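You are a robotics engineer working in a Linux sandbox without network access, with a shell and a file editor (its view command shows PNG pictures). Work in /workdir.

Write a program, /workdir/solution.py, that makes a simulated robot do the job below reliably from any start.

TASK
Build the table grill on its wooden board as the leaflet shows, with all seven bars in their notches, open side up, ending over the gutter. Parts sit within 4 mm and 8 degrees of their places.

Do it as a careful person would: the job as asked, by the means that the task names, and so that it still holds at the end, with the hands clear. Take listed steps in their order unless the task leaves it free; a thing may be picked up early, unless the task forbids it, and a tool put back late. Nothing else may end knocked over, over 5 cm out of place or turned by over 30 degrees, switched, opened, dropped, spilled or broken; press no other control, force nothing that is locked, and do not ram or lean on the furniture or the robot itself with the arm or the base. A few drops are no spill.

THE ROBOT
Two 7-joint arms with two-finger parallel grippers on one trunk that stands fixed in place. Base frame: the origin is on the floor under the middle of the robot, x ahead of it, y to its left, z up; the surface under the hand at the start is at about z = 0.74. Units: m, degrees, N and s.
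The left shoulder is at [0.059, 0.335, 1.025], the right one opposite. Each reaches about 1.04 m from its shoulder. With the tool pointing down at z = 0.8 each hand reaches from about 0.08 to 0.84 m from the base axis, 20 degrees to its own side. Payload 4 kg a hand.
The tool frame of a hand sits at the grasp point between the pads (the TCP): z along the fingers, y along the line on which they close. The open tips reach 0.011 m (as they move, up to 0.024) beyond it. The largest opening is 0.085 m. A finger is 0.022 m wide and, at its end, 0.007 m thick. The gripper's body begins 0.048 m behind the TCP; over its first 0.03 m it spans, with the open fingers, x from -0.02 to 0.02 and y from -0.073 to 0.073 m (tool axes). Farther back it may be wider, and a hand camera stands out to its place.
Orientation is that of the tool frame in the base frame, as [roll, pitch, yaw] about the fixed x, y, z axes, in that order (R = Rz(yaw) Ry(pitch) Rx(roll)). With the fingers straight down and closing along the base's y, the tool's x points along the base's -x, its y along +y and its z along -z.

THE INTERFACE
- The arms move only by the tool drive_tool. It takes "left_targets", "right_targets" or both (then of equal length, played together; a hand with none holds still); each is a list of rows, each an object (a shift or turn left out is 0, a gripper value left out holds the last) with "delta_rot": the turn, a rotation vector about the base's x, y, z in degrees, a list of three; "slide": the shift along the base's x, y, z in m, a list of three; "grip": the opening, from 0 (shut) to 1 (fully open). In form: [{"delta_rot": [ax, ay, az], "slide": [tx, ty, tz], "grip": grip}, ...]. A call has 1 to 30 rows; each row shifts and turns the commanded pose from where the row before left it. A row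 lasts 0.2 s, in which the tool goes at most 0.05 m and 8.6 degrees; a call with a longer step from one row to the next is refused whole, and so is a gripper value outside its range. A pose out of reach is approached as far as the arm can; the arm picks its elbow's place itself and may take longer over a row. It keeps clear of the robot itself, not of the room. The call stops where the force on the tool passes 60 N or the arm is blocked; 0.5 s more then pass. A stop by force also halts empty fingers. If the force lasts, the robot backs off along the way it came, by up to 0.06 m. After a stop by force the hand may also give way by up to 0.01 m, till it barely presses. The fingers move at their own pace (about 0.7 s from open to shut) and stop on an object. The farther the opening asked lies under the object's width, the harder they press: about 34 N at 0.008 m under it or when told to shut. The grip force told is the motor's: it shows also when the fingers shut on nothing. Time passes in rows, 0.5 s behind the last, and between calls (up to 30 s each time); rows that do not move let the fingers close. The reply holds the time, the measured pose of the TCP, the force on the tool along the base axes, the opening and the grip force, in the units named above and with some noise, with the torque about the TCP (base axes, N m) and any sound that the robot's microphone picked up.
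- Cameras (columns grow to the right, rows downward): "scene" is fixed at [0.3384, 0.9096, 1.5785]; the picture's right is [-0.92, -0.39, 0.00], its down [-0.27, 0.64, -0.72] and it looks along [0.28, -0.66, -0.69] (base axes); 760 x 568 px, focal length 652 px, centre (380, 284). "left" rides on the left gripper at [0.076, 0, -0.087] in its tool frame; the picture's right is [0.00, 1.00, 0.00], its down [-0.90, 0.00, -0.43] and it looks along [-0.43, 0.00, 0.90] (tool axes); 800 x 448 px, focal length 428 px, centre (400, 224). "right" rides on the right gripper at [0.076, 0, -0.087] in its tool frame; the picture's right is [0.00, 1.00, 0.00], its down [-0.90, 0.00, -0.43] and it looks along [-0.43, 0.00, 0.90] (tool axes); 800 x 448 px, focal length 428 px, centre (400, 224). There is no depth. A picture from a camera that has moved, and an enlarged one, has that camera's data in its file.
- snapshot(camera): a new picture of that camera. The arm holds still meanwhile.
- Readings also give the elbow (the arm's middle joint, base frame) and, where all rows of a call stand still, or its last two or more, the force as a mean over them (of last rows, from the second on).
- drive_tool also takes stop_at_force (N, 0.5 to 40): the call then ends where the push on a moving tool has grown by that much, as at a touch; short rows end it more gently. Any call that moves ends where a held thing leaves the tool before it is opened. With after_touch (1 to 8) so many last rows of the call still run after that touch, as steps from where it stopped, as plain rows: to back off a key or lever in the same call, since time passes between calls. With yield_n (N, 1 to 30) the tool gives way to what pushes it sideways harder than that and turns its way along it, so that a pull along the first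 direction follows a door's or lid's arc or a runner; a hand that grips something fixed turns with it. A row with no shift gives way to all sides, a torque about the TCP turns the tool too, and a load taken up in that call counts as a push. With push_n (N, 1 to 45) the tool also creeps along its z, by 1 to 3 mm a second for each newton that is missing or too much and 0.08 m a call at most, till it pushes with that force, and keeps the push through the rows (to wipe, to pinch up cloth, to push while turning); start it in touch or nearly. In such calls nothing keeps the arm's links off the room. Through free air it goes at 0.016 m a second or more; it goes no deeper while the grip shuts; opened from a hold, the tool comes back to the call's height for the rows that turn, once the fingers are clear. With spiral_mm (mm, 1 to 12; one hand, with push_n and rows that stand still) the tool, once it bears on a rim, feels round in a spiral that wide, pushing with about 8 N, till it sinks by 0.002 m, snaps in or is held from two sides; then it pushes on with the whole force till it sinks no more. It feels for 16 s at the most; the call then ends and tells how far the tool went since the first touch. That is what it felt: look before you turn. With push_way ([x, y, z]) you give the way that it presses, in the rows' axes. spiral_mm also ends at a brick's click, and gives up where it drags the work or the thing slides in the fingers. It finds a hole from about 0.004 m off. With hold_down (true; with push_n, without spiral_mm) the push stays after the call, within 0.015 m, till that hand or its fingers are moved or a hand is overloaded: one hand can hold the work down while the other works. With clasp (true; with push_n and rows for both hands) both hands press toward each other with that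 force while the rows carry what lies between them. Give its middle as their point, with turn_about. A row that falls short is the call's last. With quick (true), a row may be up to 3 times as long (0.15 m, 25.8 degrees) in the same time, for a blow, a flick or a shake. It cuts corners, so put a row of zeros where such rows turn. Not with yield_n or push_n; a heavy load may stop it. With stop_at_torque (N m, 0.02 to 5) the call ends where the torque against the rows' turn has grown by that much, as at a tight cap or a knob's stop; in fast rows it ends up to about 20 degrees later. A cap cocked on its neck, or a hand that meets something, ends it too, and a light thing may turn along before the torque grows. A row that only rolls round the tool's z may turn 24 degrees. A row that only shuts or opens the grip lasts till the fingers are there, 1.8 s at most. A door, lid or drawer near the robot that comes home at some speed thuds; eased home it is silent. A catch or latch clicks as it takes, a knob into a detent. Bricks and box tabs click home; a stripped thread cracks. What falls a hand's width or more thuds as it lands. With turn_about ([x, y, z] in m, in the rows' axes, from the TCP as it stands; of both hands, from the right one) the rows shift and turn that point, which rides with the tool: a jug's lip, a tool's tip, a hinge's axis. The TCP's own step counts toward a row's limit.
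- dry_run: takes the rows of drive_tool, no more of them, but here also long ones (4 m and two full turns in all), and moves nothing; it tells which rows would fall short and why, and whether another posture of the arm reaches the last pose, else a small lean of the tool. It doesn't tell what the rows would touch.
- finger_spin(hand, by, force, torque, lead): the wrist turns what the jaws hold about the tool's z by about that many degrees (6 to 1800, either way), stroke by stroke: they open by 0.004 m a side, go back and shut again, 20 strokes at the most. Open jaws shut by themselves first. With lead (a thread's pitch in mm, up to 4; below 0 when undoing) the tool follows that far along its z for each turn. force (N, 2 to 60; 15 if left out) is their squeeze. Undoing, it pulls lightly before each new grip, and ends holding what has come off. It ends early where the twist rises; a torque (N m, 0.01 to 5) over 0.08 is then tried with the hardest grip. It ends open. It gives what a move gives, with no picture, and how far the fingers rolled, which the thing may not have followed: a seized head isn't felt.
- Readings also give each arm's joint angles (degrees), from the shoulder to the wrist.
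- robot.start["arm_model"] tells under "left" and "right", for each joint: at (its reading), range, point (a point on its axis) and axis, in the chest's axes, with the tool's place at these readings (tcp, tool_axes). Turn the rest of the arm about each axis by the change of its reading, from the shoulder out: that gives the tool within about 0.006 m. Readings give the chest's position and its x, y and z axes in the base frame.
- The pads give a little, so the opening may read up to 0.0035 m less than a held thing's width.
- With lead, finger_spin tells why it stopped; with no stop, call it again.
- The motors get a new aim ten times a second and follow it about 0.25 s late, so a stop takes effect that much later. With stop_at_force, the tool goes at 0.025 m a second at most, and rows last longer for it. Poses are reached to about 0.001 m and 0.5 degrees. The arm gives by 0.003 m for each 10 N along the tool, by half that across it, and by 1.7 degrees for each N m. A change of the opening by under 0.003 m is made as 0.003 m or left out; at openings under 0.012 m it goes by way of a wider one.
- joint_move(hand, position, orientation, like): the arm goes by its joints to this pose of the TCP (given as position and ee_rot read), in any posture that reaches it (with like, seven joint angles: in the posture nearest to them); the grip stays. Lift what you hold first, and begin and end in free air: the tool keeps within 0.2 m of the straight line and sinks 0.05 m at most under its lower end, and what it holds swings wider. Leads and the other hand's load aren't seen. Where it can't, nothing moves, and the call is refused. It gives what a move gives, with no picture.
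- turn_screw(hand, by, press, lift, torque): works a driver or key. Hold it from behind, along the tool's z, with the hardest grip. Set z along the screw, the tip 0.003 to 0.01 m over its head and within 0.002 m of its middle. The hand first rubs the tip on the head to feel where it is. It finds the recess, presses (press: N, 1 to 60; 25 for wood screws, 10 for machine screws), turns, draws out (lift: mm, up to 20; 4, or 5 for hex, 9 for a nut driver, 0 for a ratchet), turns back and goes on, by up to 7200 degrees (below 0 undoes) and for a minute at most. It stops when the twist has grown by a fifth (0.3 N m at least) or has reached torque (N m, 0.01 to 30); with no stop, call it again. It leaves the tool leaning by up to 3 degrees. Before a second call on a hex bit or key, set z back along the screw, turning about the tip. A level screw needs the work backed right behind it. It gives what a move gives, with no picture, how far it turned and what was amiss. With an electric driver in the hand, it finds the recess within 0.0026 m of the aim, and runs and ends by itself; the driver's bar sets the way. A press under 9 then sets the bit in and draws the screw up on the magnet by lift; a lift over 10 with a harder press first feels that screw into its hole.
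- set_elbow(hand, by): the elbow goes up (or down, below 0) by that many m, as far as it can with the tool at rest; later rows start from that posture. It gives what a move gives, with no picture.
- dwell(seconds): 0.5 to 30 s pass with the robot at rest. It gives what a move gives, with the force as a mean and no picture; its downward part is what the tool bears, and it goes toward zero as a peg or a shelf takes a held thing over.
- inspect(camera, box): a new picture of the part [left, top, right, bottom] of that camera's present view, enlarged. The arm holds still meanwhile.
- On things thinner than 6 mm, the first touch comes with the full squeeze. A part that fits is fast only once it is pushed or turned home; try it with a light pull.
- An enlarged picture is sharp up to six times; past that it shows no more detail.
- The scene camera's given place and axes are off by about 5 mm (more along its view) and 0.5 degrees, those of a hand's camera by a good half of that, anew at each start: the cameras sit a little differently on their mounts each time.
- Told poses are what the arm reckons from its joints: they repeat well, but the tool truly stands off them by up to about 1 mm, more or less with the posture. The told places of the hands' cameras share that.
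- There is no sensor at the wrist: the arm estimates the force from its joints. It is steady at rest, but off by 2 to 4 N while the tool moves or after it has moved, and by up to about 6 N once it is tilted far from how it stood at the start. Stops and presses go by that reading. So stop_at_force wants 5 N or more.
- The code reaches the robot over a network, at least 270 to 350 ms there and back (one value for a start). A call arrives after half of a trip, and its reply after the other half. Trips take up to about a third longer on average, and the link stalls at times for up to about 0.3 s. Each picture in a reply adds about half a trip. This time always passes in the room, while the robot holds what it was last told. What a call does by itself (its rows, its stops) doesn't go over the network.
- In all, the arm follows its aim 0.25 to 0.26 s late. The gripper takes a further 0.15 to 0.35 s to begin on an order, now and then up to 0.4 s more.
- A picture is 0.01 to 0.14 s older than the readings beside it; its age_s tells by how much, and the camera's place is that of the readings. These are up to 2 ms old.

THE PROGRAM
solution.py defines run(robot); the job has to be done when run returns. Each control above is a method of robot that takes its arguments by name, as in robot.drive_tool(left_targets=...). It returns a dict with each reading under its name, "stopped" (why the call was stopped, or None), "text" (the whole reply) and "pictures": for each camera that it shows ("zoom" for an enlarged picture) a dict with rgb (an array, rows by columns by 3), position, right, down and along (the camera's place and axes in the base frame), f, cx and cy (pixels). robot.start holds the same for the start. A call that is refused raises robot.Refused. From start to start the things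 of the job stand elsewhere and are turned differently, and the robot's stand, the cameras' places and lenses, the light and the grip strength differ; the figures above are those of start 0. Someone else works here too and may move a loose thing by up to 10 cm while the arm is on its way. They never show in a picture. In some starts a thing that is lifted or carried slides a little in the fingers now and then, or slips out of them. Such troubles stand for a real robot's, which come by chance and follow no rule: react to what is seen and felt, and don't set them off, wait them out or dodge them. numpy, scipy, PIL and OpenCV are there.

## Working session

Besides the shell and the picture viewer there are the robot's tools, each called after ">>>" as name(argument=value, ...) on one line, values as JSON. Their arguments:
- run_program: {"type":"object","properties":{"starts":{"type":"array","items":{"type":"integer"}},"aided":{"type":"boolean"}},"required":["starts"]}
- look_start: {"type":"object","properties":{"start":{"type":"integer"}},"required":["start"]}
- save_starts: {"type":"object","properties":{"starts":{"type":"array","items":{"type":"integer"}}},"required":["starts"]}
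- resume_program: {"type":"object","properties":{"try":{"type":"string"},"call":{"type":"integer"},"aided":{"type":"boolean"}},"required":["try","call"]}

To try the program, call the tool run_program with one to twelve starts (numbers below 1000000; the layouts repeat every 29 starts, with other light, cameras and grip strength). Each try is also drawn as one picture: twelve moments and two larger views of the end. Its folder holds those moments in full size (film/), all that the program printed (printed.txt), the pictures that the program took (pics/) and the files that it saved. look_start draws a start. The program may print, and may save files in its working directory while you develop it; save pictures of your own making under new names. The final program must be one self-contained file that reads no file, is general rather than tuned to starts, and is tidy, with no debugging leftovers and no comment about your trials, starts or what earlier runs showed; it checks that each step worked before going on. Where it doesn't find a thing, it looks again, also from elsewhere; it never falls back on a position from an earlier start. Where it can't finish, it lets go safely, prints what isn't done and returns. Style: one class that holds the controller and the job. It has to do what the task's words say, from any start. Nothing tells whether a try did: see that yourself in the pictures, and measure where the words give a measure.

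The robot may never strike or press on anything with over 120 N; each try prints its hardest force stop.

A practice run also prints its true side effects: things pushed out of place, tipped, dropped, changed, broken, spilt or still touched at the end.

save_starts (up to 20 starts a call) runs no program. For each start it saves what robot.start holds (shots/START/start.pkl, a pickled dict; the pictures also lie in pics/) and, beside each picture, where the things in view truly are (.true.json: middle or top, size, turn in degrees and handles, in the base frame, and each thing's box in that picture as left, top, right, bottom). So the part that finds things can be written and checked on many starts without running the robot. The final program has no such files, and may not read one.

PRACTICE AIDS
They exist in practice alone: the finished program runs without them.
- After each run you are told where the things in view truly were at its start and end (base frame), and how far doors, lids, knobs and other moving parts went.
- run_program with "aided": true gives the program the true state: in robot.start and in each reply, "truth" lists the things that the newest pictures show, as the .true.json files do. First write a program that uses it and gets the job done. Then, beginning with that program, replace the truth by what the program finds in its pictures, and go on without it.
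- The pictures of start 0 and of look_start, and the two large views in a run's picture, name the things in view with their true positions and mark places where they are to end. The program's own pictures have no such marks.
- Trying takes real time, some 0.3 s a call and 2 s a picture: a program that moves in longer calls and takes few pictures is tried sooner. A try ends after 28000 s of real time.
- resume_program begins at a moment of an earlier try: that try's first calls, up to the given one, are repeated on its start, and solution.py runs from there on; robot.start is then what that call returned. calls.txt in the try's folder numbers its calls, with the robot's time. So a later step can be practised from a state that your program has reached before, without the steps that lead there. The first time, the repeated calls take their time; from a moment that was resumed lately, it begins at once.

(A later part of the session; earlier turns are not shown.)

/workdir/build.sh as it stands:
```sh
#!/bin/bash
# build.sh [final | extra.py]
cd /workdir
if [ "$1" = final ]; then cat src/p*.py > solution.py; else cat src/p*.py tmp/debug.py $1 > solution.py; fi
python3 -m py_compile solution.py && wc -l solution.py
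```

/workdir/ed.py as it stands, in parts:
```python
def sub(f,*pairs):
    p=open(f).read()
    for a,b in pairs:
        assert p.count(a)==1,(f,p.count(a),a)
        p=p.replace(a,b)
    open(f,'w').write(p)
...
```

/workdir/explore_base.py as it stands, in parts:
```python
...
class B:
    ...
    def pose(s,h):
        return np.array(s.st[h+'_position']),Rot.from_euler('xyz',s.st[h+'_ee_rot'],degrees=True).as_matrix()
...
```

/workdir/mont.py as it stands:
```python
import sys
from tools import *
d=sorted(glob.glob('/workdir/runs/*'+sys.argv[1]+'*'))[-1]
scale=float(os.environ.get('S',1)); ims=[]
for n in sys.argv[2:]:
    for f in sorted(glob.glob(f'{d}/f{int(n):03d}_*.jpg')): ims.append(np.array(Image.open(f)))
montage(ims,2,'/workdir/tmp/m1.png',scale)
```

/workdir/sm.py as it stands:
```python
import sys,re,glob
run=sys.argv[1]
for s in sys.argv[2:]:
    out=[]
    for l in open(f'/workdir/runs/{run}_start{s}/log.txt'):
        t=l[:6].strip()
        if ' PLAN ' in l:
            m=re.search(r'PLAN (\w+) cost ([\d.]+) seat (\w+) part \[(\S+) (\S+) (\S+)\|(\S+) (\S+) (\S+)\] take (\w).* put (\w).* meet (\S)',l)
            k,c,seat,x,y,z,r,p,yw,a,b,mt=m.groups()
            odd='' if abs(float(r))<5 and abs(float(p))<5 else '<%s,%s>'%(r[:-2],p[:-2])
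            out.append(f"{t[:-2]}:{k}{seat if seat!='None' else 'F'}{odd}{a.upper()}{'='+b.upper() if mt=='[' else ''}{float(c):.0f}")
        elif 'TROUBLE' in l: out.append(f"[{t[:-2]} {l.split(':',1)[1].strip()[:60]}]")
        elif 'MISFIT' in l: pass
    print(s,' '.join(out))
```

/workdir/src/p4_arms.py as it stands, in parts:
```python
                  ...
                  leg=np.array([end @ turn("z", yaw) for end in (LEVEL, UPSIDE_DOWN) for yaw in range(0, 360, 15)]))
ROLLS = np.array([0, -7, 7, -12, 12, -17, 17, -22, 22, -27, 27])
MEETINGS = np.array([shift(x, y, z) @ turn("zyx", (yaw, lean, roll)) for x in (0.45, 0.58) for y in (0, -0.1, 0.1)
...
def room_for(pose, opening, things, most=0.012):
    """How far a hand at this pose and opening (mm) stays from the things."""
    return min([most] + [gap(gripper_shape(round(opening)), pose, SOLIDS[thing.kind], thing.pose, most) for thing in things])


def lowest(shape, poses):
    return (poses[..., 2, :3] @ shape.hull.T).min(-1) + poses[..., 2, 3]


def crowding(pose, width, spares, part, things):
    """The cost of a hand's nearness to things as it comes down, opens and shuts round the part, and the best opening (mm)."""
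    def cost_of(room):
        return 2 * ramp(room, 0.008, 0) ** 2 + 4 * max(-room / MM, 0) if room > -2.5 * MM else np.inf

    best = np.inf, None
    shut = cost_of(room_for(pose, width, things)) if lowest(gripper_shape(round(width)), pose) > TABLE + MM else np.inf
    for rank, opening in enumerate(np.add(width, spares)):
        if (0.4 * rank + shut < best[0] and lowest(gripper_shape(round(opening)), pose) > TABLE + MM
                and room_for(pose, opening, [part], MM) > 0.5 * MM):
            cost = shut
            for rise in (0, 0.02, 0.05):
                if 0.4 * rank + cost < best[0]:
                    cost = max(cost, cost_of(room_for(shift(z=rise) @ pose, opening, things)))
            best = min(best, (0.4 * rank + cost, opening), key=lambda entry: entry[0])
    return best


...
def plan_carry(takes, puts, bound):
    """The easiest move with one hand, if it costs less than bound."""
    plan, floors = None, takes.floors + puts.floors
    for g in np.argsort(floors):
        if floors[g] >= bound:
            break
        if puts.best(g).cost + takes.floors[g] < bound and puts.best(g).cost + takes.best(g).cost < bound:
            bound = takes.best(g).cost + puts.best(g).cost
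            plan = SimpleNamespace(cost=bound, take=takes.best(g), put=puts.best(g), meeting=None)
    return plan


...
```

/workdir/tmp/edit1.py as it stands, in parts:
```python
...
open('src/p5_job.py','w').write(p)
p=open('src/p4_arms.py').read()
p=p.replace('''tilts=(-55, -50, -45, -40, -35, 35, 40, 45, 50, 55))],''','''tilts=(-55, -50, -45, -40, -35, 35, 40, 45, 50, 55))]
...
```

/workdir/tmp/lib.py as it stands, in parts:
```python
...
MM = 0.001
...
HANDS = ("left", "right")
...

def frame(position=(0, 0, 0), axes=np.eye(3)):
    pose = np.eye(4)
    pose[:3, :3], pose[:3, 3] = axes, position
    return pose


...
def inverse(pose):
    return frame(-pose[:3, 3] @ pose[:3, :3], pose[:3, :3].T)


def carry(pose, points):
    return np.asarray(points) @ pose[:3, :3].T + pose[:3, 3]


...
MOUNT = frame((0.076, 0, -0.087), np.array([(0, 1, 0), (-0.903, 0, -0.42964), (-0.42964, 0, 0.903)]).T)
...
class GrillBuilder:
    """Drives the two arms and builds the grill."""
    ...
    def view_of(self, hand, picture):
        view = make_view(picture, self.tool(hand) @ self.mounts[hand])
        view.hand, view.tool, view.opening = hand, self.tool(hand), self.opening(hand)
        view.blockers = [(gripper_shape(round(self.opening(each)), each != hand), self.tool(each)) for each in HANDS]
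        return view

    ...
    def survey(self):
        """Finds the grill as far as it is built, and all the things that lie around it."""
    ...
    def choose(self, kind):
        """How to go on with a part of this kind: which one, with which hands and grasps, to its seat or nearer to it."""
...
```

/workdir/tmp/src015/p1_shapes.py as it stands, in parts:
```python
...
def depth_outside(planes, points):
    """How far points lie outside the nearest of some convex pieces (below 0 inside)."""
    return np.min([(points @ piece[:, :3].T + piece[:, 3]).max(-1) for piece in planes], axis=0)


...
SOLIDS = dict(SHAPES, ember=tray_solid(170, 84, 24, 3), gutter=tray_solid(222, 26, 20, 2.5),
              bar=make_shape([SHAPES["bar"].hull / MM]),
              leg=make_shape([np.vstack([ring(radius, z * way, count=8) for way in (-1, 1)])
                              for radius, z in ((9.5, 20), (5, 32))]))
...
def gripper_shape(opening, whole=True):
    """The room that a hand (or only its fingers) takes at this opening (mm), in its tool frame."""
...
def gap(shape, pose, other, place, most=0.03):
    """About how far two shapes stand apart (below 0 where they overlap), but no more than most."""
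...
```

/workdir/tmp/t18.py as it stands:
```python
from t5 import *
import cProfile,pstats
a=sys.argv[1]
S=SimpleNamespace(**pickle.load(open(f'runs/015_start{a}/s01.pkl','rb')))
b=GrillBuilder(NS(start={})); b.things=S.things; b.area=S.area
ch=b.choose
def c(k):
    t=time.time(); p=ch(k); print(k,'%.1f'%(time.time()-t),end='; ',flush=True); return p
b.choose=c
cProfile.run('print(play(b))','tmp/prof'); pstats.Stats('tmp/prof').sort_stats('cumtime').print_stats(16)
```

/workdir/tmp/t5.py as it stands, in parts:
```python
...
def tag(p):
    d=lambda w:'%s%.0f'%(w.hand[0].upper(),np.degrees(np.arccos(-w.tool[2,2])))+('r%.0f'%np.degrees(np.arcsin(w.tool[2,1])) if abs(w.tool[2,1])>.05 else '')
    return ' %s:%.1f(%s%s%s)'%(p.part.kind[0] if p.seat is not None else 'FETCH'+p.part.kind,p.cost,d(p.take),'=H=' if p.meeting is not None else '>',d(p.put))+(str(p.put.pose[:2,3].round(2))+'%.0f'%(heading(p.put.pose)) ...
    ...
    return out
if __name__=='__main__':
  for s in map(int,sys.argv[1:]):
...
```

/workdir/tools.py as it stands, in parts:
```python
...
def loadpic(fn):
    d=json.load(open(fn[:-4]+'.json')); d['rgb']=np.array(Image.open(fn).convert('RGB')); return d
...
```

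```bash
cd /workdir; cat > tmp/e2.py <<'E'
from ed import *
sub('src/p4_arms.py',
("""    return min([most] + [gap(gripper_shape(round(opening)), pose, SOLIDS[thing.kind], thing.pose, most) for thing in things])
""","""    return min([most] + [gap(gripper_shape(round(opening)), pose, SOLIDS[thing.kind], thing.pose, most) for thing in things])


def near_hand(pose, things, most):
    \"\"\"The things that may come this near to an open hand at this pose.\"\"\"
    back = inverse(pose)
    hulls = [carry(back @ thing.pose, SOLIDS[thing.kind].hull) for thing in things]
    return [thing for thing, hull in zip(things, hulls)
            if any((hull.min(0) < high + most).all() and (hull.max(0) > low - most).all() for low, high in HAND_BOXES)]
"""),
("""    best = np.inf, None
    shut =""","""    best, things = (np.inf, None), near_hand(pose, things, 0.02)
    shut ="""),
("for rise in (0, 0.02, 0.05):","for rise in (0, 0.025):"),
("ROLLS = np.array(","HAND_BOXES = MM * np.array([[(-20, -75, -70), (20, 75, 25)], [(-59, -75, -350), (98, 75, -70)]])\nROLLS = np.array("),
("""    for g in np.argsort(floors):
        if floors[g] >= bound:
""","""    for tries, g in enumerate(np.argsort(floors)):
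        if floors[g] + 0.02 * tries >= bound:
"""))
sub('src/p1_shapes.py',
("""    return np.min([(points @ piece[:, :3].T + piece[:, 3]).max(-1) for piece in planes], axis=0)
""","""    flat = np.reshape(points, (-1, 3)).T
    return np.min([(piece[:, :3] @ flat + piece[:, 3:]).max(0) for piece in planes], axis=0).reshape(np.shape(points)[:-1])
"""))
E
PYTHONPATH=. python3 tmp/e2.py; sed -i 's/np.arccos(-w.tool\[2,2\])/np.arccos(min(1,-w.tool[2,2]))/' tmp/t5.py; timeout 500 ./py tmp/t18.py 10 | cut -c1-400 | head -18
```

```text
leg 0.2; leg 0.0; leg 0.0; leg 0.0; pan 10.8; ember 0.1; gutter 0.8; rail 2.2; rail 0.1; bar 1.5; bar 0.9; bar 2.1; bar 5.2; bar 4.7; bar 2.8; bar 1.5;  l:0.2(L20>L20) l:0.1(R10>R10) l:0.1(L10>L10) l:0.0(L0>L0) p:0.3(L0>L0) e:0.8(L0>L0) g:3.2(L20>L20) r:3.4(R20>R21r6) r:1.2(R20>R20) b:1.2(L10>L10) b:2.1(L0>L0) b:2.9(L0>L0) b:3.2(R20>R20) b:2.9(R10>R10) b:3.0(R10>R10) b:2.1(R0>R0)
Thu Dec 31 13:10:54 2026    tmp/prof

         14576365 function calls (14576361 primitive calls) in 33.008 seconds

   Ordered by: cumulative time
   List reduced from 220 to 16 due to restriction <16>

   ncalls  tottime  percall  cumtime  percall filename:lineno(function)
        1    0.000    0.000   33.008   33.008 {built-in method builtins.exec}
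        1    0.000    0.000   33.008   33.008 <string>:1(<module>)
        1    0.000    0.000   33.008   33.008 /workdir/tmp/t5.py:16(play)
       16    0.004    0.000   33.006    2.063 /workdir/tmp/t18.py:7(c)
       16    0.002    0.000   33.001    2.063 /workdir/tmp/lib.py:1340(choose)
       56    0.008    0.000   30.620    0.547 /workdir/tmp/lib.py:965(plan_move)
      112    0.022    0.000   24.067    0.215 /workdir/tmp/lib.py:914(plan_carry)
     3457    0.064    0.000   24.042    0.007 /workdir/tmp/lib.py:882(best)
     7117    0.159    0.000   23.929    0.003 /workdir/tmp/lib.py:857(crowding)
```

```bash
cd /workdir; ./build.sh
```

```text
1651 solution.py
```

>>> run_program(starts=[29,31,32,34,35,36,38,40], aided=true)

```text
start 29: the program ran to its end; ended at 929 s after 420 calls; force stops 0; side effects: none; picture: runs/016_start29/film.png
truly, at the start (base frame, m): wooden grill board middle [0.639, 0.139, 0.752], turned 109.0 degrees; steel grill leg middle [0.431, 0.265, 0.772], turned 55.0 degrees; steel grill leg middle [0.478, 0.282, 0.772], turned 113.0 degrees; steel grill leg middle [0.442, -0.177, 0.772], turned 3.0 degrees; steel grill leg middle [0.423, 0.077, 0.772], turned 170.0 degrees; black fire pan middle [0.707, 0.467, 0.78], turned 162.0 degrees; brown ember pan middle [0.496, 0.46, 0.752], turned -87.0 degrees; brass grease gutter middle [0.806, -0.043, 0.75], turned -88.0 degrees; notched rail middle [0.692, -0.192, 0.765], turned -87.0 degrees; notched rail middle [0.74, -0.19, 0.765], turned -87.0 degrees; steel channel bar middle [0.547, -0.138, 0.748], turned 69.0 degrees; steel channel bar middle [0.405, -0.031, 0.748], turned 179.0 degrees; steel channel bar middle [0.548, -0.058, 0.748], turned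 -93.0 degrees; steel channel bar middle [0.555, -0.202, 0.748], turned -89.0 degrees; steel channel bar middle [0.502, -0.246, 0.748], turned -83.0 degrees; steel channel bar middle [0.534, -0.301, 0.748], turned -89.0 degrees
truly, at the end (base frame, m): wooden grill board middle [0.639, 0.139, 0.752], turned 109.0 degrees; steel grill leg middle [0.549, 0.219, 0.784], turned -16.0 degrees; steel grill leg middle [0.663, 0.257, 0.784], turned 71.0 degrees; steel grill leg middle [0.616, 0.02, 0.784], turned 37.0 degrees; steel grill leg middle [0.73, 0.059, 0.784], turned 114.0 degrees; black fire pan middle [0.625, 0.134, 0.844], turned -71.0 degrees; brown ember pan middle [0.641, 0.139, 0.819], turned 110.0 degrees; brass grease gutter middle [0.551, 0.108, 0.841], turned -72.0 degrees; notched rail middle [0.686, 0.154, 0.851], turned -71.0 degrees; notched rail middle [0.594, 0.123, 0.851], turned -71.0 degrees; steel channel bar middle [0.621, 0.167, 0.868], turned 109.0 degrees; steel channel bar middle [0.612, 0.198, 0.868], turned -71.0 degrees; steel channel bar middle [0.601, 0.229, 0.868], turned -71.0 degrees; steel channel bar middle [0.653, 0.074, 0.868], turned -71.0 degrees; steel channel bar middle [0.664, 0.042, 0.868], turned -71.0 degrees; steel channel bar middle [0.642, 0.105, 0.868], turned -71.0 degrees
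end 928.7 seated 16

start 31: the program did not end by itself; ended at 22 s after 15 calls; force stops 0; side effects: none; picture: runs/016_start31/film.png
truly, at the start (base frame, m): wooden grill board middle [0.59, -0.013, 0.752], turned -89.0 degrees; steel grill leg middle [0.425, -0.094, 0.772], turned 2.0 degrees; steel grill leg middle [0.65, -0.211, 0.772], turned 77.0 degrees; steel grill leg middle [0.461, -0.13, 0.772], turned 48.0 degrees; steel grill leg middle [0.413, -0.205, 0.772], turned -27.0 degrees; black fire pan middle [0.672, 0.393, 0.78], turned 90.0 degrees; brown ember pan middle [0.481, 0.423, 0.752], turned -87.0 degrees; brass grease gutter middle [0.737, -0.013, 0.75], turned -88.0 degrees; notched rail middle [0.709, -0.345, 0.765], turned -83.0 degrees; notched rail middle [0.757, -0.339, 0.765], turned -83.0 degrees; steel channel bar middle [0.534, -0.175, 0.748], turned -89.0 degrees; steel channel bar middle [0.53, -0.225, 0.748], turned -91.0 degrees; steel channel bar middle [0.517, -0.267, 0.748], turned -94.0 degrees; steel channel bar middle [0.51, -0.314, 0.748], turned -90.0 degrees; steel channel bar middle [0.522, -0.36, 0.748], turned -89.0 degrees; steel channel bar middle [0.536, -0.412, 0.748], turned -85.0 degrees
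truly, at the end (base frame, m): wooden grill board middle [0.59, -0.013, 0.752], turned -89.0 degrees; steel grill leg middle [0.425, -0.094, 0.772], turned 2.0 degrees; steel grill leg middle [0.65, -0.211, 0.772], turned 77.0 degrees; steel grill leg middle [0.461, -0.13, 0.772], turned 48.0 degrees; steel grill leg middle [0.413, -0.205, 0.772], turned -27.0 degrees; black fire pan middle [0.672, 0.393, 0.78], turned 90.0 degrees; brown ember pan middle [0.481, 0.423, 0.752], turned -87.0 degrees; brass grease gutter middle [0.737, -0.013, 0.75], turned -88.0 degrees; notched rail middle [0.709, -0.345, 0.765], turned -83.0 degrees; notched rail middle [0.757, -0.339, 0.765], turned -83.0 degrees; steel channel bar middle [0.534, -0.175, 0.748], turned -89.0 degrees; steel channel bar middle [0.53, -0.225, 0.748], turned -91.0 degrees; steel channel bar middle [0.517, -0.267, 0.748], turned -94.0 degrees; steel channel bar middle [0.51, -0.314, 0.748], turned -90.0 degrees; steel channel bar middle [0.522, -0.36, 0.748], turned -89.0 degrees; steel channel bar middle [0.536, -0.412, 0.748], turned -85.0 degrees

start 32: the program ran to its end; ended at 1073 s after 511 calls; force stops 0; side effects: none; picture: runs/016_start32/film.png
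truly, at the start (base frame, m): wooden grill board middle [0.619, -0.009, 0.752], turned -90.0 degrees; steel grill leg middle [0.501, 0.013, 0.772], turned -95.0 degrees; steel grill leg middle [0.685, 0.216, 0.772], turned -121.0 degrees; steel grill leg middle [0.494, 0.129, 0.772], turned -86.0 degrees; steel grill leg middle [0.473, -0.115, 0.772], turned 12.0 degrees; black fire pan middle [0.795, 0.414, 0.78], turned 96.0 degrees; brown ember pan middle [0.604, 0.344, 0.752], turned -107.0 degrees; brass grease gutter middle [0.762, -0.031, 0.75], turned -80.0 degrees; notched rail middle [0.685, -0.299, 0.765], turned -96.0 degrees; notched rail middle [0.733, -0.305, 0.765], turned -96.0 degrees; steel channel bar middle [0.56, -0.182, 0.748], turned -89.0 degrees; steel channel bar middle [0.506, -0.232, 0.748], turned -91.0 degrees; steel channel bar middle [0.534, -0.265, 0.748], turned -90.0 degrees; steel channel bar middle [0.515, -0.32, 0.748], turned -102.0 degrees; steel channel bar middle [0.582, -0.558, 0.748], turned -127.0 degrees; steel channel bar middle [0.48, -0.396, 0.748], turned 79.0 degrees
truly, at the end (base frame, m): wooden grill board middle [0.619, -0.009, 0.752], turned -90.0 degrees; steel grill leg middle [0.561, -0.114, 0.784], turned -79.0 degrees; steel grill leg middle [0.679, 0.097, 0.784], turned -105.0 degrees; steel grill leg middle [0.559, 0.096, 0.784], turned -177.0 degrees; steel grill leg middle [0.68, -0.113, 0.784], turned -62.0 degrees; black fire pan middle [0.605, -0.009, 0.844], turned -90.0 degrees; brown ember pan middle [0.62, -0.009, 0.819], turned -89.0 degrees; brass grease gutter middle [0.527, -0.01, 0.841], turned 91.0 degrees; notched rail middle [0.669, -0.009, 0.851], turned -90.0 degrees; notched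 rail middle [0.573, -0.009, 0.851], turned -90.0 degrees; steel channel bar middle [0.612, 0.09, 0.868], turned 90.0 degrees; steel channel bar middle [0.612, -0.075, 0.868], turned -90.0 degrees; steel channel bar middle [0.613, -0.108, 0.868], turned -89.0 degrees; steel channel bar middle [0.611, 0.057, 0.868], turned -90.0 degrees; steel channel bar middle [0.613, -0.042, 0.868], turned -90.0 degrees; steel channel bar middle [0.613, 0.024, 0.868], turned 90.0 degrees
528 TROUBLE place the gutter does not go into its seat
end 1073.1 seated 16

start 34: the program ran to its end; ended at 1576 s after 761 calls; force stops 0; side effects: asado bar2 is still touched; picture: runs/016_start34/film.png
truly, at the start (base frame, m): wooden grill board middle [0.625, 0.047, 0.752], turned -85.0 degrees; steel grill leg middle [0.423, 0.064, 0.772], turned -11.0 degrees; steel grill leg middle [0.503, 0.107, 0.749], turned -143.0 degrees; steel grill leg middle [0.649, -0.139, 0.772], turned -27.0 degrees; steel grill leg middle [0.645, 0.249, 0.772], turned 82.0 degrees; black fire pan middle [0.715, 0.446, 0.78], turned 122.0 degrees; brown ember pan middle [0.465, 0.345, 0.752], turned -91.0 degrees; brass grease gutter middle [0.798, 0.065, 0.75], turned -73.0 degrees; notched rail middle [0.74, -0.29, 0.765], turned -85.0 degrees; notched rail middle [0.788, -0.286, 0.765], turned -85.0 degrees; steel channel bar middle [0.521, -0.141, 0.748], turned -94.0 degrees; steel channel bar middle [0.623, -0.497, 0.748], turned -117.0 degrees; steel channel bar middle [0.555, -0.188, 0.748], turned -89.0 degrees; steel channel bar middle [0.606, -0.245, 0.748], turned 90.0 degrees; steel channel bar middle [0.596, -0.306, 0.748], turned -86.0 degrees; steel channel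 bar middle [0.52, -0.348, 0.748], turned -92.0 degrees
truly, at the end (base frame, m): wooden grill board middle [0.625, 0.047, 0.752], turned -85.0 degrees; steel grill leg middle [0.574, -0.062, 0.784], turned -66.0 degrees; steel grill leg middle [0.557, 0.147, 0.784], turned -134.0 degrees; steel grill leg middle [0.694, -0.053, 0.784], turned -37.0 degrees; steel grill leg middle [0.677, 0.157, 0.784], turned 117.0 degrees; black fire pan middle [0.61, 0.047, 0.844], turned -85.0 degrees; brown ember pan middle [0.626, 0.048, 0.819], turned 95.0 degrees; brass grease gutter middle [0.532, 0.04, 0.841], turned -85.0 degrees; notched rail middle [0.674, 0.052, 0.851], turned -85.0 degrees; notched rail middle [0.579, 0.044, 0.851], turned -85.0 degrees; steel channel bar middle [0.609, 0.146, 0.868], turned -85.0 degrees; steel channel bar middle [0.622, -0.022, 0.918], turned -85.0 degrees; steel channel bar middle [0.612, 0.113, 0.868], turned -85.0 degrees; steel channel bar middle [0.615, 0.08, 0.868], turned 95.0 degrees; steel channel bar middle [0.617, 0.047, 0.868], turned -85.0 degrees; steel channel bar middle [0.62, 0.014, 0.868], turned -85.0 degrees
solution.py:1619: UserWarning: Gimbal lock detected. Setting third angle to zero since it is not possible to uniquely determine all angles.
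  if after: after(self, r, *a, **k)
solution.py:1203: UserWarning: Gimbal lock detected. Setting third angle to zero since it is not possible to uniquely determine all angles.
  return fit_pose(views, SHAPES[thing.kind], thing.pose, sigma, outlines(self.others(thing)),
832 TROUBLE drive stopped in row 19 (right hand): the held thing left the tool; the commanded pose is now the measured one
1021 TROUBLE place the bar does not go into its seat
1207 TROUBLE place the bar does not go into its seat
1395 TROUBLE place the bar does not go into its seat
1575 TROUBLE place the bar does not go into its seat
not done: bar, bar
end 1575.4 seated 14

start 35: the program ran to its end; ended at 937 s after 425 calls; force stops 0; side effects: none; picture: runs/016_start35/film.png
truly, at the start (base frame, m): wooden grill board middle [0.709, 0.053, 0.752], turned -89.0 degrees; steel grill leg middle [0.512, 0.419, 0.772], turned 74.0 degrees; steel grill leg middle [0.627, 0.224, 0.772], turned 125.0 degrees; steel grill leg middle [0.707, -0.118, 0.772], turned -173.0 degrees; steel grill leg middle [0.59, 0.136, 0.772], turned 173.0 degrees; black fire pan middle [0.765, 0.457, 0.78], turned 22.0 degrees; brown ember pan middle [0.547, 0.3, 0.752], turned -95.0 degrees; brass grease gutter middle [0.851, 0.009, 0.75], turned 87.0 degrees; notched rail middle [0.757, -0.269, 0.765], turned -94.0 degrees; notched rail middle [0.805, -0.273, 0.765], turned -94.0 degrees; steel channel bar middle [0.576, -0.112, 0.748], turned -89.0 degrees; steel channel bar middle [0.576, -0.187, 0.748], turned -87.0 degrees; steel channel bar middle [0.7, -0.258, 0.748], turned -5.0 degrees; steel channel bar middle [0.466, -0.204, 0.748], turned 180.0 degrees; steel channel bar middle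 [0.556, -0.324, 0.748], turned -95.0 degrees; steel channel bar middle [0.608, -0.471, 0.748], turned 119.0 degrees
truly, at the end (base frame, m): wooden grill board middle [0.709, 0.053, 0.752], turned -89.0 degrees; steel grill leg middle [0.65, -0.053, 0.784], turned 91.0 degrees; steel grill leg middle [0.768, 0.159, 0.784], turned -159.0 degrees; steel grill leg middle [0.77, -0.051, 0.784], turned 159.0 degrees; steel grill leg middle [0.648, 0.157, 0.784], turned 129.0 degrees; black fire pan middle [0.692, 0.053, 0.844], turned -89.0 degrees; brown ember pan middle [0.708, 0.053, 0.819], turned -89.0 degrees; brass grease gutter middle [0.613, 0.051, 0.841], turned -89.0 degrees; notched rail middle [0.757, 0.054, 0.851], turned -89.0 degrees; notched rail middle [0.66, 0.053, 0.851], turned -89.0 degrees; steel channel bar middle [0.698, 0.152, 0.868], turned -89.0 degrees; steel channel bar middle [0.699, 0.119, 0.868], turned -90.0 degrees; steel channel bar middle [0.699, 0.086, 0.868], turned -90.0 degrees; steel channel bar middle [0.699, 0.054, 0.868], turned 91.0 degrees; steel channel bar middle [0.7, -0.013, 0.868], turned -89.0 degrees; steel channel bar middle [0.699, 0.02, 0.868], turned 90.0 degrees
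end 937.0 seated 16

start 36: the program ran to its end; ended at 970 s after 468 calls; force stops 0; side effects: none; picture: runs/016_start36/film.png
truly, at the start (base frame, m): wooden grill board middle [0.596, 0.154, 0.752], turned -89.0 degrees; steel grill leg middle [0.52, 0.341, 0.772], turned -72.0 degrees; steel grill leg middle [0.412, 0.183, 0.772], turned -103.0 degrees; steel grill leg middle [0.624, -0.094, 0.772], turned -104.0 degrees; steel grill leg middle [0.576, -0.093, 0.772], turned 158.0 degrees; black fire pan middle [0.676, 0.498, 0.78], turned 9.0 degrees; brown ember pan middle [0.48, 0.46, 0.752], turned -90.0 degrees; brass grease gutter middle [0.793, 0.205, 0.75], turned -90.0 degrees; notched rail middle [0.687, -0.159, 0.765], turned -90.0 degrees; notched rail middle [0.735, -0.158, 0.765], turned -90.0 degrees; steel channel bar middle [0.552, -0.036, 0.748], turned -92.0 degrees; steel channel bar middle [0.688, -0.393, 0.748], turned 39.0 degrees; steel channel bar middle [0.827, -0.143, 0.748], turned -158.0 degrees; steel channel bar middle [0.572, -0.148, 0.748], turned 76.0 degrees; steel channel bar middle [0.534, -0.205, 0.748], turned -91.0 degrees; steel channel bar middle [0.564, -0.26, 0.748], turned -98.0 degrees
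truly, at the end (base frame, m): wooden grill board middle [0.596, 0.154, 0.752], turned -89.0 degrees; steel grill leg middle [0.654, 0.26, 0.784], turned -71.0 degrees; steel grill leg middle [0.534, 0.258, 0.784], turned 168.0 degrees; steel grill leg middle [0.659, 0.051, 0.784], turned -66.0 degrees; steel grill leg middle [0.539, 0.047, 0.784], turned 175.0 degrees; black fire pan middle [0.58, 0.154, 0.844], turned -89.0 degrees; brown ember pan middle [0.597, 0.155, 0.819], turned 91.0 degrees; brass grease gutter middle [0.502, 0.15, 0.841], turned -88.0 degrees; notched rail middle [0.644, 0.155, 0.851], turned -89.0 degrees; notched rail middle [0.548, 0.153, 0.851], turned -89.0 degrees; steel channel bar middle [0.585, 0.252, 0.868], turned -89.0 degrees; steel channel bar middle [0.588, 0.154, 0.868], turned 91.0 degrees; steel channel bar middle [0.59, 0.055, 0.868], turned -89.0 degrees; steel channel bar middle [0.585, 0.22, 0.868], turned 91.0 degrees; steel channel bar middle [0.589, 0.121, 0.868], turned 91.0 degrees; steel channel bar middle [0.586, 0.187, 0.868], turned 91.0 degrees
791 TROUBLE drive stopped in row 5 (right hand): the held thing left the tool; the commanded pose is now the measured one
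836 TROUBLE pick the bar is not where it was
end 970.1 seated 16

start 38: the program ran to its end; ended at 1029 s after 429 calls; force stops 0; side effects: none; picture: runs/016_start38/film.png
truly, at the start (base frame, m): wooden grill board middle [0.589, 0.137, 0.752], turned -86.0 degrees; steel grill leg middle [0.368, 0.43, 0.772], turned -80.0 degrees; steel grill leg middle [0.373, 0.005, 0.772], turned -130.0 degrees; steel grill leg middle [0.413, 0.008, 0.772], turned 86.0 degrees; steel grill leg middle [0.46, -0.021, 0.772], turned 138.0 degrees; black fire pan middle [0.647, 0.503, 0.78], turned 82.0 degrees; brown ember pan middle [0.457, 0.42, 0.752], turned -93.0 degrees; brass grease gutter middle [0.758, 0.106, 0.75], turned -83.0 degrees; notched rail middle [0.63, -0.175, 0.765], turned -101.0 degrees; notched rail middle [0.678, -0.184, 0.765], turned -101.0 degrees; steel channel bar middle [0.859, -0.093, 0.748], turned -160.0 degrees; steel channel bar middle [0.457, -0.079, 0.748], turned -91.0 degrees; steel channel bar middle [0.459, -0.123, 0.748], turned -93.0 degrees; steel channel bar middle [0.475, -0.167, 0.748], turned -90.0 degrees; steel channel bar middle [0.488, -0.214, 0.748], turned -84.0 degrees; steel channel bar middle [0.562, -0.388, 0.748], turned -108.0 degrees
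truly, at the end (base frame, m): wooden grill board middle [0.589, 0.137, 0.752], turned -86.0 degrees; steel grill leg middle [0.522, 0.238, 0.784], turned -166.0 degrees; steel grill leg middle [0.537, 0.028, 0.784], turned -50.0 degrees; steel grill leg middle [0.657, 0.037, 0.784], turned -179.0 degrees; steel grill leg middle [0.642, 0.246, 0.784], turned -158.0 degrees; black fire pan middle [0.574, 0.136, 0.844], turned -86.0 degrees; brown ember pan middle [0.59, 0.138, 0.819], turned 94.0 degrees; brass grease gutter middle [0.497, 0.13, 0.841], turned -86.0 degrees; notched rail middle [0.638, 0.141, 0.851], turned -86.0 degrees; notched rail middle [0.542, 0.134, 0.851], turned -86.0 degrees; steel channel bar middle [0.589, 0.038, 0.868], turned -86.0 degrees; steel channel bar middle [0.574, 0.235, 0.868], turned -86.0 degrees; steel channel bar middle [0.576, 0.203, 0.868], turned -86.0 degrees; steel channel bar middle [0.579, 0.17, 0.868], turned -86.0 degrees; steel channel bar middle [0.581, 0.137, 0.868], turned 94.0 degrees; steel channel bar middle [0.586, 0.071, 0.868], turned -86.0 degrees
628 TROUBLE check_hold the bar is not between the fingers
end 1029.2 seated 16

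start 40: the program ran to its end; ended at 1224 s after 632 calls; force stops 0; side effects: none; picture: runs/016_start40/film.png
truly, at the start (base frame, m): wooden grill board middle [0.636, -0.01, 0.752], turned -90.0 degrees; steel grill leg middle [0.514, 0.119, 0.772], turned 165.0 degrees; steel grill leg middle [0.705, 0.241, 0.772], turned -166.0 degrees; steel grill leg middle [0.424, -0.16, 0.772], turned 97.0 degrees; steel grill leg middle [0.518, -0.363, 0.772], turned 26.0 degrees; black fire pan middle [0.731, 0.405, 0.78], turned -165.0 degrees; brown ember pan middle [0.498, 0.246, 0.752], turned -82.0 degrees; brass grease gutter middle [0.755, 0.0, 0.75], turned -90.0 degrees; notched rail middle [0.683, -0.319, 0.765], turned -83.0 degrees; notched rail middle [0.73, -0.313, 0.765], turned -83.0 degrees; steel channel bar middle [0.551, -0.18, 0.748], turned -86.0 degrees; steel channel bar middle [0.526, -0.22, 0.748], turned -91.0 degrees; steel channel bar middle [0.534, -0.265, 0.748], turned -90.0 degrees; steel channel bar middle [0.542, -0.322, 0.748], turned -94.0 degrees; steel channel bar middle [0.414, -0.335, 0.748], turned 0.0 degrees; steel channel bar middle [0.521, -0.406, 0.748], turned -86.0 degrees
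truly, at the end (base frame, m): wooden grill board middle [0.636, -0.01, 0.752], turned -90.0 degrees; steel grill leg middle [0.576, -0.115, 0.784], turned -180.0 degrees; steel grill leg middle [0.697, 0.095, 0.784], turned -136.0 degrees; steel grill leg middle [0.696, -0.116, 0.784], turned -173.0 degrees; steel grill leg middle [0.577, 0.095, 0.784], turned -4.0 degrees; black fire pan middle [0.621, -0.011, 0.844], turned -90.0 degrees; brown ember pan middle [0.638, -0.012, 0.819], turned -90.0 degrees; brass grease gutter middle [0.543, -0.013, 0.841], turned 90.0 degrees; notched rail middle [0.59, -0.011, 0.851], turned -90.0 degrees; notched rail middle [0.686, -0.012, 0.851], turned -90.0 degrees; steel channel bar middle [0.629, 0.087, 0.868], turned -90.0 degrees; steel channel bar middle [0.63, 0.054, 0.868], turned -90.0 degrees; steel channel bar middle [0.629, 0.022, 0.868], turned -90.0 degrees; steel channel bar middle [0.629, -0.011, 0.868], turned -90.0 degrees; steel channel bar middle [0.63, -0.044, 0.868], turned -90.0 degrees; steel channel bar middle [0.629, -0.077, 0.868], turned -90.0 degrees
386 TROUBLE pick the hand met something on its way to the gutter
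535 TROUBLE place the gutter does not go into its seat
700 TROUBLE place the gutter does not go into its seat
end 1223.8 seated 16
```

```bash
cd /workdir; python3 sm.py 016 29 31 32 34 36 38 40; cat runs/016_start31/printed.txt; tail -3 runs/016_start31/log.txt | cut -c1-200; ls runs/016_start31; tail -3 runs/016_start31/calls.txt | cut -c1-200
```

```text
29 21:leg3L0 70:leg1L0 130:leg2R0 178:leg0L0 226:pan0L1 282:ember0L1 337:gutter0R5 396:rail0L5 464:rail1R1 521:bar0L0 580:bar1L2 632:bar2L2 685:bar3R3 747:bar4R3 812:bar5R3 870:bar6R3
31 
32 22:leg3R0 92:leg1L0 135:leg2R0 178:leg0L0 222:gutterFL2 259:barFR1 307:pan0L1 363:ember0L1 408:gutter0L2 [527 the gutter does not go into its seat] 562:gutter0L2 622:rail0R2 677:rail1R0 719:bar0L0 770:bar1R2 823:bar2R2 877:bar3R2 927:bar4R2 979:bar5R3 1026:bar6R2
34 21:leg3R0 70:leg1L0 123:leg2L0 168:legF<-127,90>L12 199:leg0<180,-90>L2 244:pan0L1 310:ember0L1 362:gutter0L2 412:rail0R3 474:rail1R2 525:bar0L1 584:bar1R3 643:bar2R2 694:bar3R2 749:bar4R2 804:bar5R2 [832 stopped in row 19 (right hand): the held thing left the tool] 854:bar5R2 [1021 the bar does not go into its seat] 1056:bar5R2 [1207 the bar does not go into its seat] 1241:bar5R2 [1395 the bar does not go into its seat] 1429:bar5R2 [1575 the bar does not go into its seat]
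36 23:leg1L0 91:leg3R0 136:leg0L0 183:leg2R0 229:pan0L0 281:ember0L1 357:gutter0L3 405:rail0R3 457:rail1R1 499:bar0L2 553:bar1L3 600:bar2R4 661:bar3R3 713:bar4R3 763:bar5R2 [790 stopped in row 5 (right hand): the held thing left the tool;] 810:bar5R2 [836 the bar is not where it was] 856:bar5R2 918:bar6R6
38 21:leg1L0 71:leg3L0 118:leg0L0 168:leg2L0 215:pan0L0 287:ember0L1 343:gutter0L2 390:rail0R3 447:rail1R1 495:bar0L1 551:bar1L2 606:bar2L3 [627 the bar is not between the fingers] 650:bar2L2 711:bar3R3 778:bar4R3 848:bar5R2 911:bar6L=R8
40 21:leg3R0 96:leg1L0 141:leg2R0 187:leg0R0 228:gutterFR4 267:pan0L1 324:ember0L1 368:gutter0L1 [385 the hand met something on its way to the gutter] 404:gutter0L2 [535 the gutter does not go into its seat] 566:gutter0L2 [699 the gutter does not go into its seat] 731:gutter0L2 790:rail0R2 854:rail1R0 894:bar0L3 946:bar1R3 995:bar2R2 1040:bar3R2 1086:bar4R2 1131:bar5R2 1173:bar6R2
  17.6     drive r [719.3 -420.7 1055.0|-179.9 -31.9 -0.1] n9 err (-0.7 -0.7 0.0|0.1 0.1 -0.0) w 85.3 F [-1.1  0.1  0.7]  q [-27  31 -29  75  16  45  -2]  
  21.1     drive l [590.4 140.4 1055.1|-179.8 -0.4 0.2] n5 err (0.4 0.4 0.1|0.2 -0.4 0.2) w 85.3 F [0.9 2.5 1.1]    
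  21.1     drive r [590.3 -420.5 1055.6|179.9 -0.3 0.0] n5 err (0.3 -0.5 0.6|-0.1 -0.3 -0.0) w 85.3 F [ 0.7  1.7 -0.9]    
calls.txt
film
film.png
log.txt
pics
printed.txt
solution.py
13 21.1 s drive_tool
14 21.4 s snapshot
15 22.1 s snapshot
```

```bash
cd /workdir; ls runs/016_start31/pics/*.png | tr '\n' ' '; cat runs/016_start31/pics/005_left.json 2>/dev/null | head -c 600; cat tools.py | head -30; free -m; dmesg 2>/dev/null | tail -3
```

```text
runs/016_start31/pics/000_left.png runs/016_start31/pics/000_right.png runs/016_start31/pics/000_scene.png runs/016_start31/pics/002_left.png runs/016_start31/pics/003_right.png runs/016_start31/pics/006_left.png runs/016_start31/pics/007_right.png runs/016_start31/pics/009_left.png runs/016_start31/pics/010_right.png runs/016_start31/pics/013_left.png runs/016_start31/pics/014_right.png runs/016_start31/pics/016_left.png runs/016_start31/pics/017_right.png import pickle, json, numpy as np, cv2, glob, os
from PIL import Image
def load(s): return pickle.load(open(f'/workdir/shots/{s}/start.pkl','rb'))
def truth(s):
    out=[]
    for c in('scene','left','right'):
        for t in json.load(open(f'/workdir/shots/{s}/pics/000_{c}.true.json'))['things']:
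            if not any(o['name']==t['name'] and o['centre']==t['centre'] for o in out): out.append(t)
    return out
def montage(ims,cols,fn,scale=1.0):
    h=max(i.shape[0] for i in ims); w=max(i.shape[1] for i in ims)
    rows=(len(ims)+cols-1)//cols
    M=np.zeros((rows*h,cols*w,3),np.uint8)
    for k,i in enumerate(ims):
        M[k//cols*h:k//cols*h+i.shape[0],k%cols*w:k%cols*w+i.shape[1]]=i
    if scale!=1: M=cv2.resize(M,None,fx=scale,fy=scale,interpolation=cv2.INTER_AREA if scale<1 else cv2.INTER_CUBIC)
    Image.fromarray(M).save(fn)
def loadpic(fn):
    d=json.load(open(fn[:-4]+'.json')); d['rgb']=np.array(Image.open(fn).convert('RGB')); return d
from scipy.spatial.transform import Rotation as Rot
np.set_printoptions(suppress=True,linewidth=170,precision=4)
def loadlog(d): return pickle.load(open(f'/workdir/runs/{d}/log.pkl','rb'))
def gam(i,g=0.5): return (255*(i/255.)**g).astype(np.uint8)
               total        used        free      shared  buff/cache   available
Mem:            3984         305        3759          13          86        3678
Swap:              0           0           0
```

```bash
cd /workdir; cat runs/016_start31/pics/006_left.json | tr -d ' \n' | head -c 500; echo; cat > tmp/replay.py <<'E'
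"""offline first survey from a run's pictures"""
from dev import *
import resource, faulthandler
def pose_of(p):
    g=lambda *ks: next(np.array(p[k],float) for k in ks if k in p)
    return frame(g('position'),np.c_[g('right'),g('down'),g('along')])
def first_survey(run):
    P=[loadpic(f) for f in sorted(glob.glob(f'runs/{run}/pics/*.png')) if 'scene' not in f][:12]
    b=GrillBuilder(SimpleNamespace(start=dict(pictures=dict(left=P[0],right=P[1]))))
    st=dict(k=0)
    def at(k):
        st['k']=k
    b.tool=lambda h:(lambda T:frame(T[:3,3],Rotation.from_matrix(T[:3,:3]).as_matrix()))(pose_of(P[st['k']+HANDS.index(h)])@inverse(MOUNT))
    b.opening=lambda h:20.0 if st['k']==2 else 85.1
    b.drive=lambda *a,**k:at(st['k']+2); b.route=lambda *a:[]; b.raise_elbow=lambda h:None
    b.look=lambda h:b.view_of(h,P[st['k']+HANDS.index(h)])
    b.survey(); return b
if __name__=='__main__':
    faulthandler.dump_traceback_later(100,exit=True)
    t=time.time(); b=first_survey(sys.argv[1]); print(time.time()-t,resource.getrusage(0).ru_maxrss/1e3,'MB')
    print([(t.kind,round(float(t.score),2)) for t in b.things])
    t=time.time(); p=b.choose('leg'); print(time.time()-t,resource.getrusage(0).ru_maxrss/1e3,'MB')
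E
./py tmp/replay.py 016_start31
```

```text
{"position":[0.6674,0.4208,1.1397],"right":[0.0004,-1.0,0.0028],"down":[-0.9029,0.0009,0.4298],"along":[-0.4298,-0.0027,-0.9029],"f":428.0,"cx":400.0,"cy":224.0,"age_s":0.055}
18.46963119506836 559.816 MB
[('board', 0.62), ('leaflet', 0.53), ('pan', 0.39), ('gutter', 0.56), ('block', 0.51), ('ember', 0.37), ('rack', 0.27), ('rail', 0.63), ('rail', 0.57), ('leg', 0.58), ('leg', 0.56), ('leg', 0.49), ('bar', 0.48), ('bar', 0.45), ('bar', 0.42), ('bar', 0.41), ('bar', 0.41), ('leg', 0.4), ('bar', 0.35), ('bar', 0.31)]
0.10494637489318848 559.816 MB
```

```bash
cd /workdir; ./py mont.py 016_start32 35 36 45; ./lg 016 40 368 730 250 | grep "fit#\|MISFIT\|TROU" | cut -c1-150 | head -16
```

```text
 368.6 fit#31 ember free q 0.75 w 0.67 base 0.72 (0.6 0 -0.2|0.2 0.1 0) TRUE(-1 1 0 h-1)
 368.6 MISFIT ember [0.6 0.5] [0.6 0 -0.2|0.2 0.1 0]
 378.4 fit#32 gutter q 0.65 w 0.63 (0.9 -0.6 0|0 0 -0.3) [710.9 219.4 740|0 0 -165.3] TRUE(0 1 0 h0)
 385.9 TROUBLE in pick : the hand met something on its way to the gutter
 425 fit#33 gutter q 0.73 w 0.69 (-0.6 0.8 0|0 0 -0.1) [779.8 224.8 740|0 0 14.6] TRUE(0 0 0 h0)
 442.1 fit#34 gutter held q 0.80 w 0.71 base 0.71 (0.2 0 0.4|-0.1 -1.2 -0.1) TRUE(-2 -1 0 h-4)
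 446.6 fit#35 gutter held q 0.77 w 0.74 base 0.69 (-0.2 0.1 0|0.1 -0.1 -0.1) TRUE(0 -1 0 h4)
 452.7 fit#36 gutter held q 0.75 w 0.70 base 0.69 (-0.2 0 -0.4|-0.2 1.3 0.1) TRUE(0 -0 0 h6)
 452.7 MISFIT gutter [1.2 6.2] [0 -0.7 3.9|-0.2 1.1 179.7]
 457 fit#37 gutter held q 0.75 w 0.71 base 0.70 (-0.2 -0.2 -0.2|0 -0.1 0.2) TRUE(-1 -1 -1 h7)
 461.8 fit#38 gutter held q 0.77 w 0.72 base 0.68 (-0.1 -0.1 0|0 0 0) TRUE(-1 -1 -1 h7)
 467.7 fit#39 gutter held q 0.71 w 0.66 base 0.69 (-0.2 0 -0.2|0 0.7 0.1) TRUE(-1 -2 -0 h8)
 467.7 MISFIT gutter [1. 7.4] [-0.6 0.2 5.4|0 1 179.7]
 471.9 fit#40 gutter held q 0.75 w 0.67 base 0.71 (-0.2 0 -0.1|0.2 0.6 0) TRUE(-0 -2 -0 h7)
 476.5 fit#41 gutter held q 0.78 w 0.74 base 0.67 (0.1 -0.1 0.1|-0.1 -0.3 0) TRUE(-0 -1 -1 h5)
 484.9 fit#42 gutter held q 0.67 w 0.62 base 0.67 (-0.2 0 -0.2|0.1 0.7 0.1) TRUE(-1 -1 -1 h9)
```

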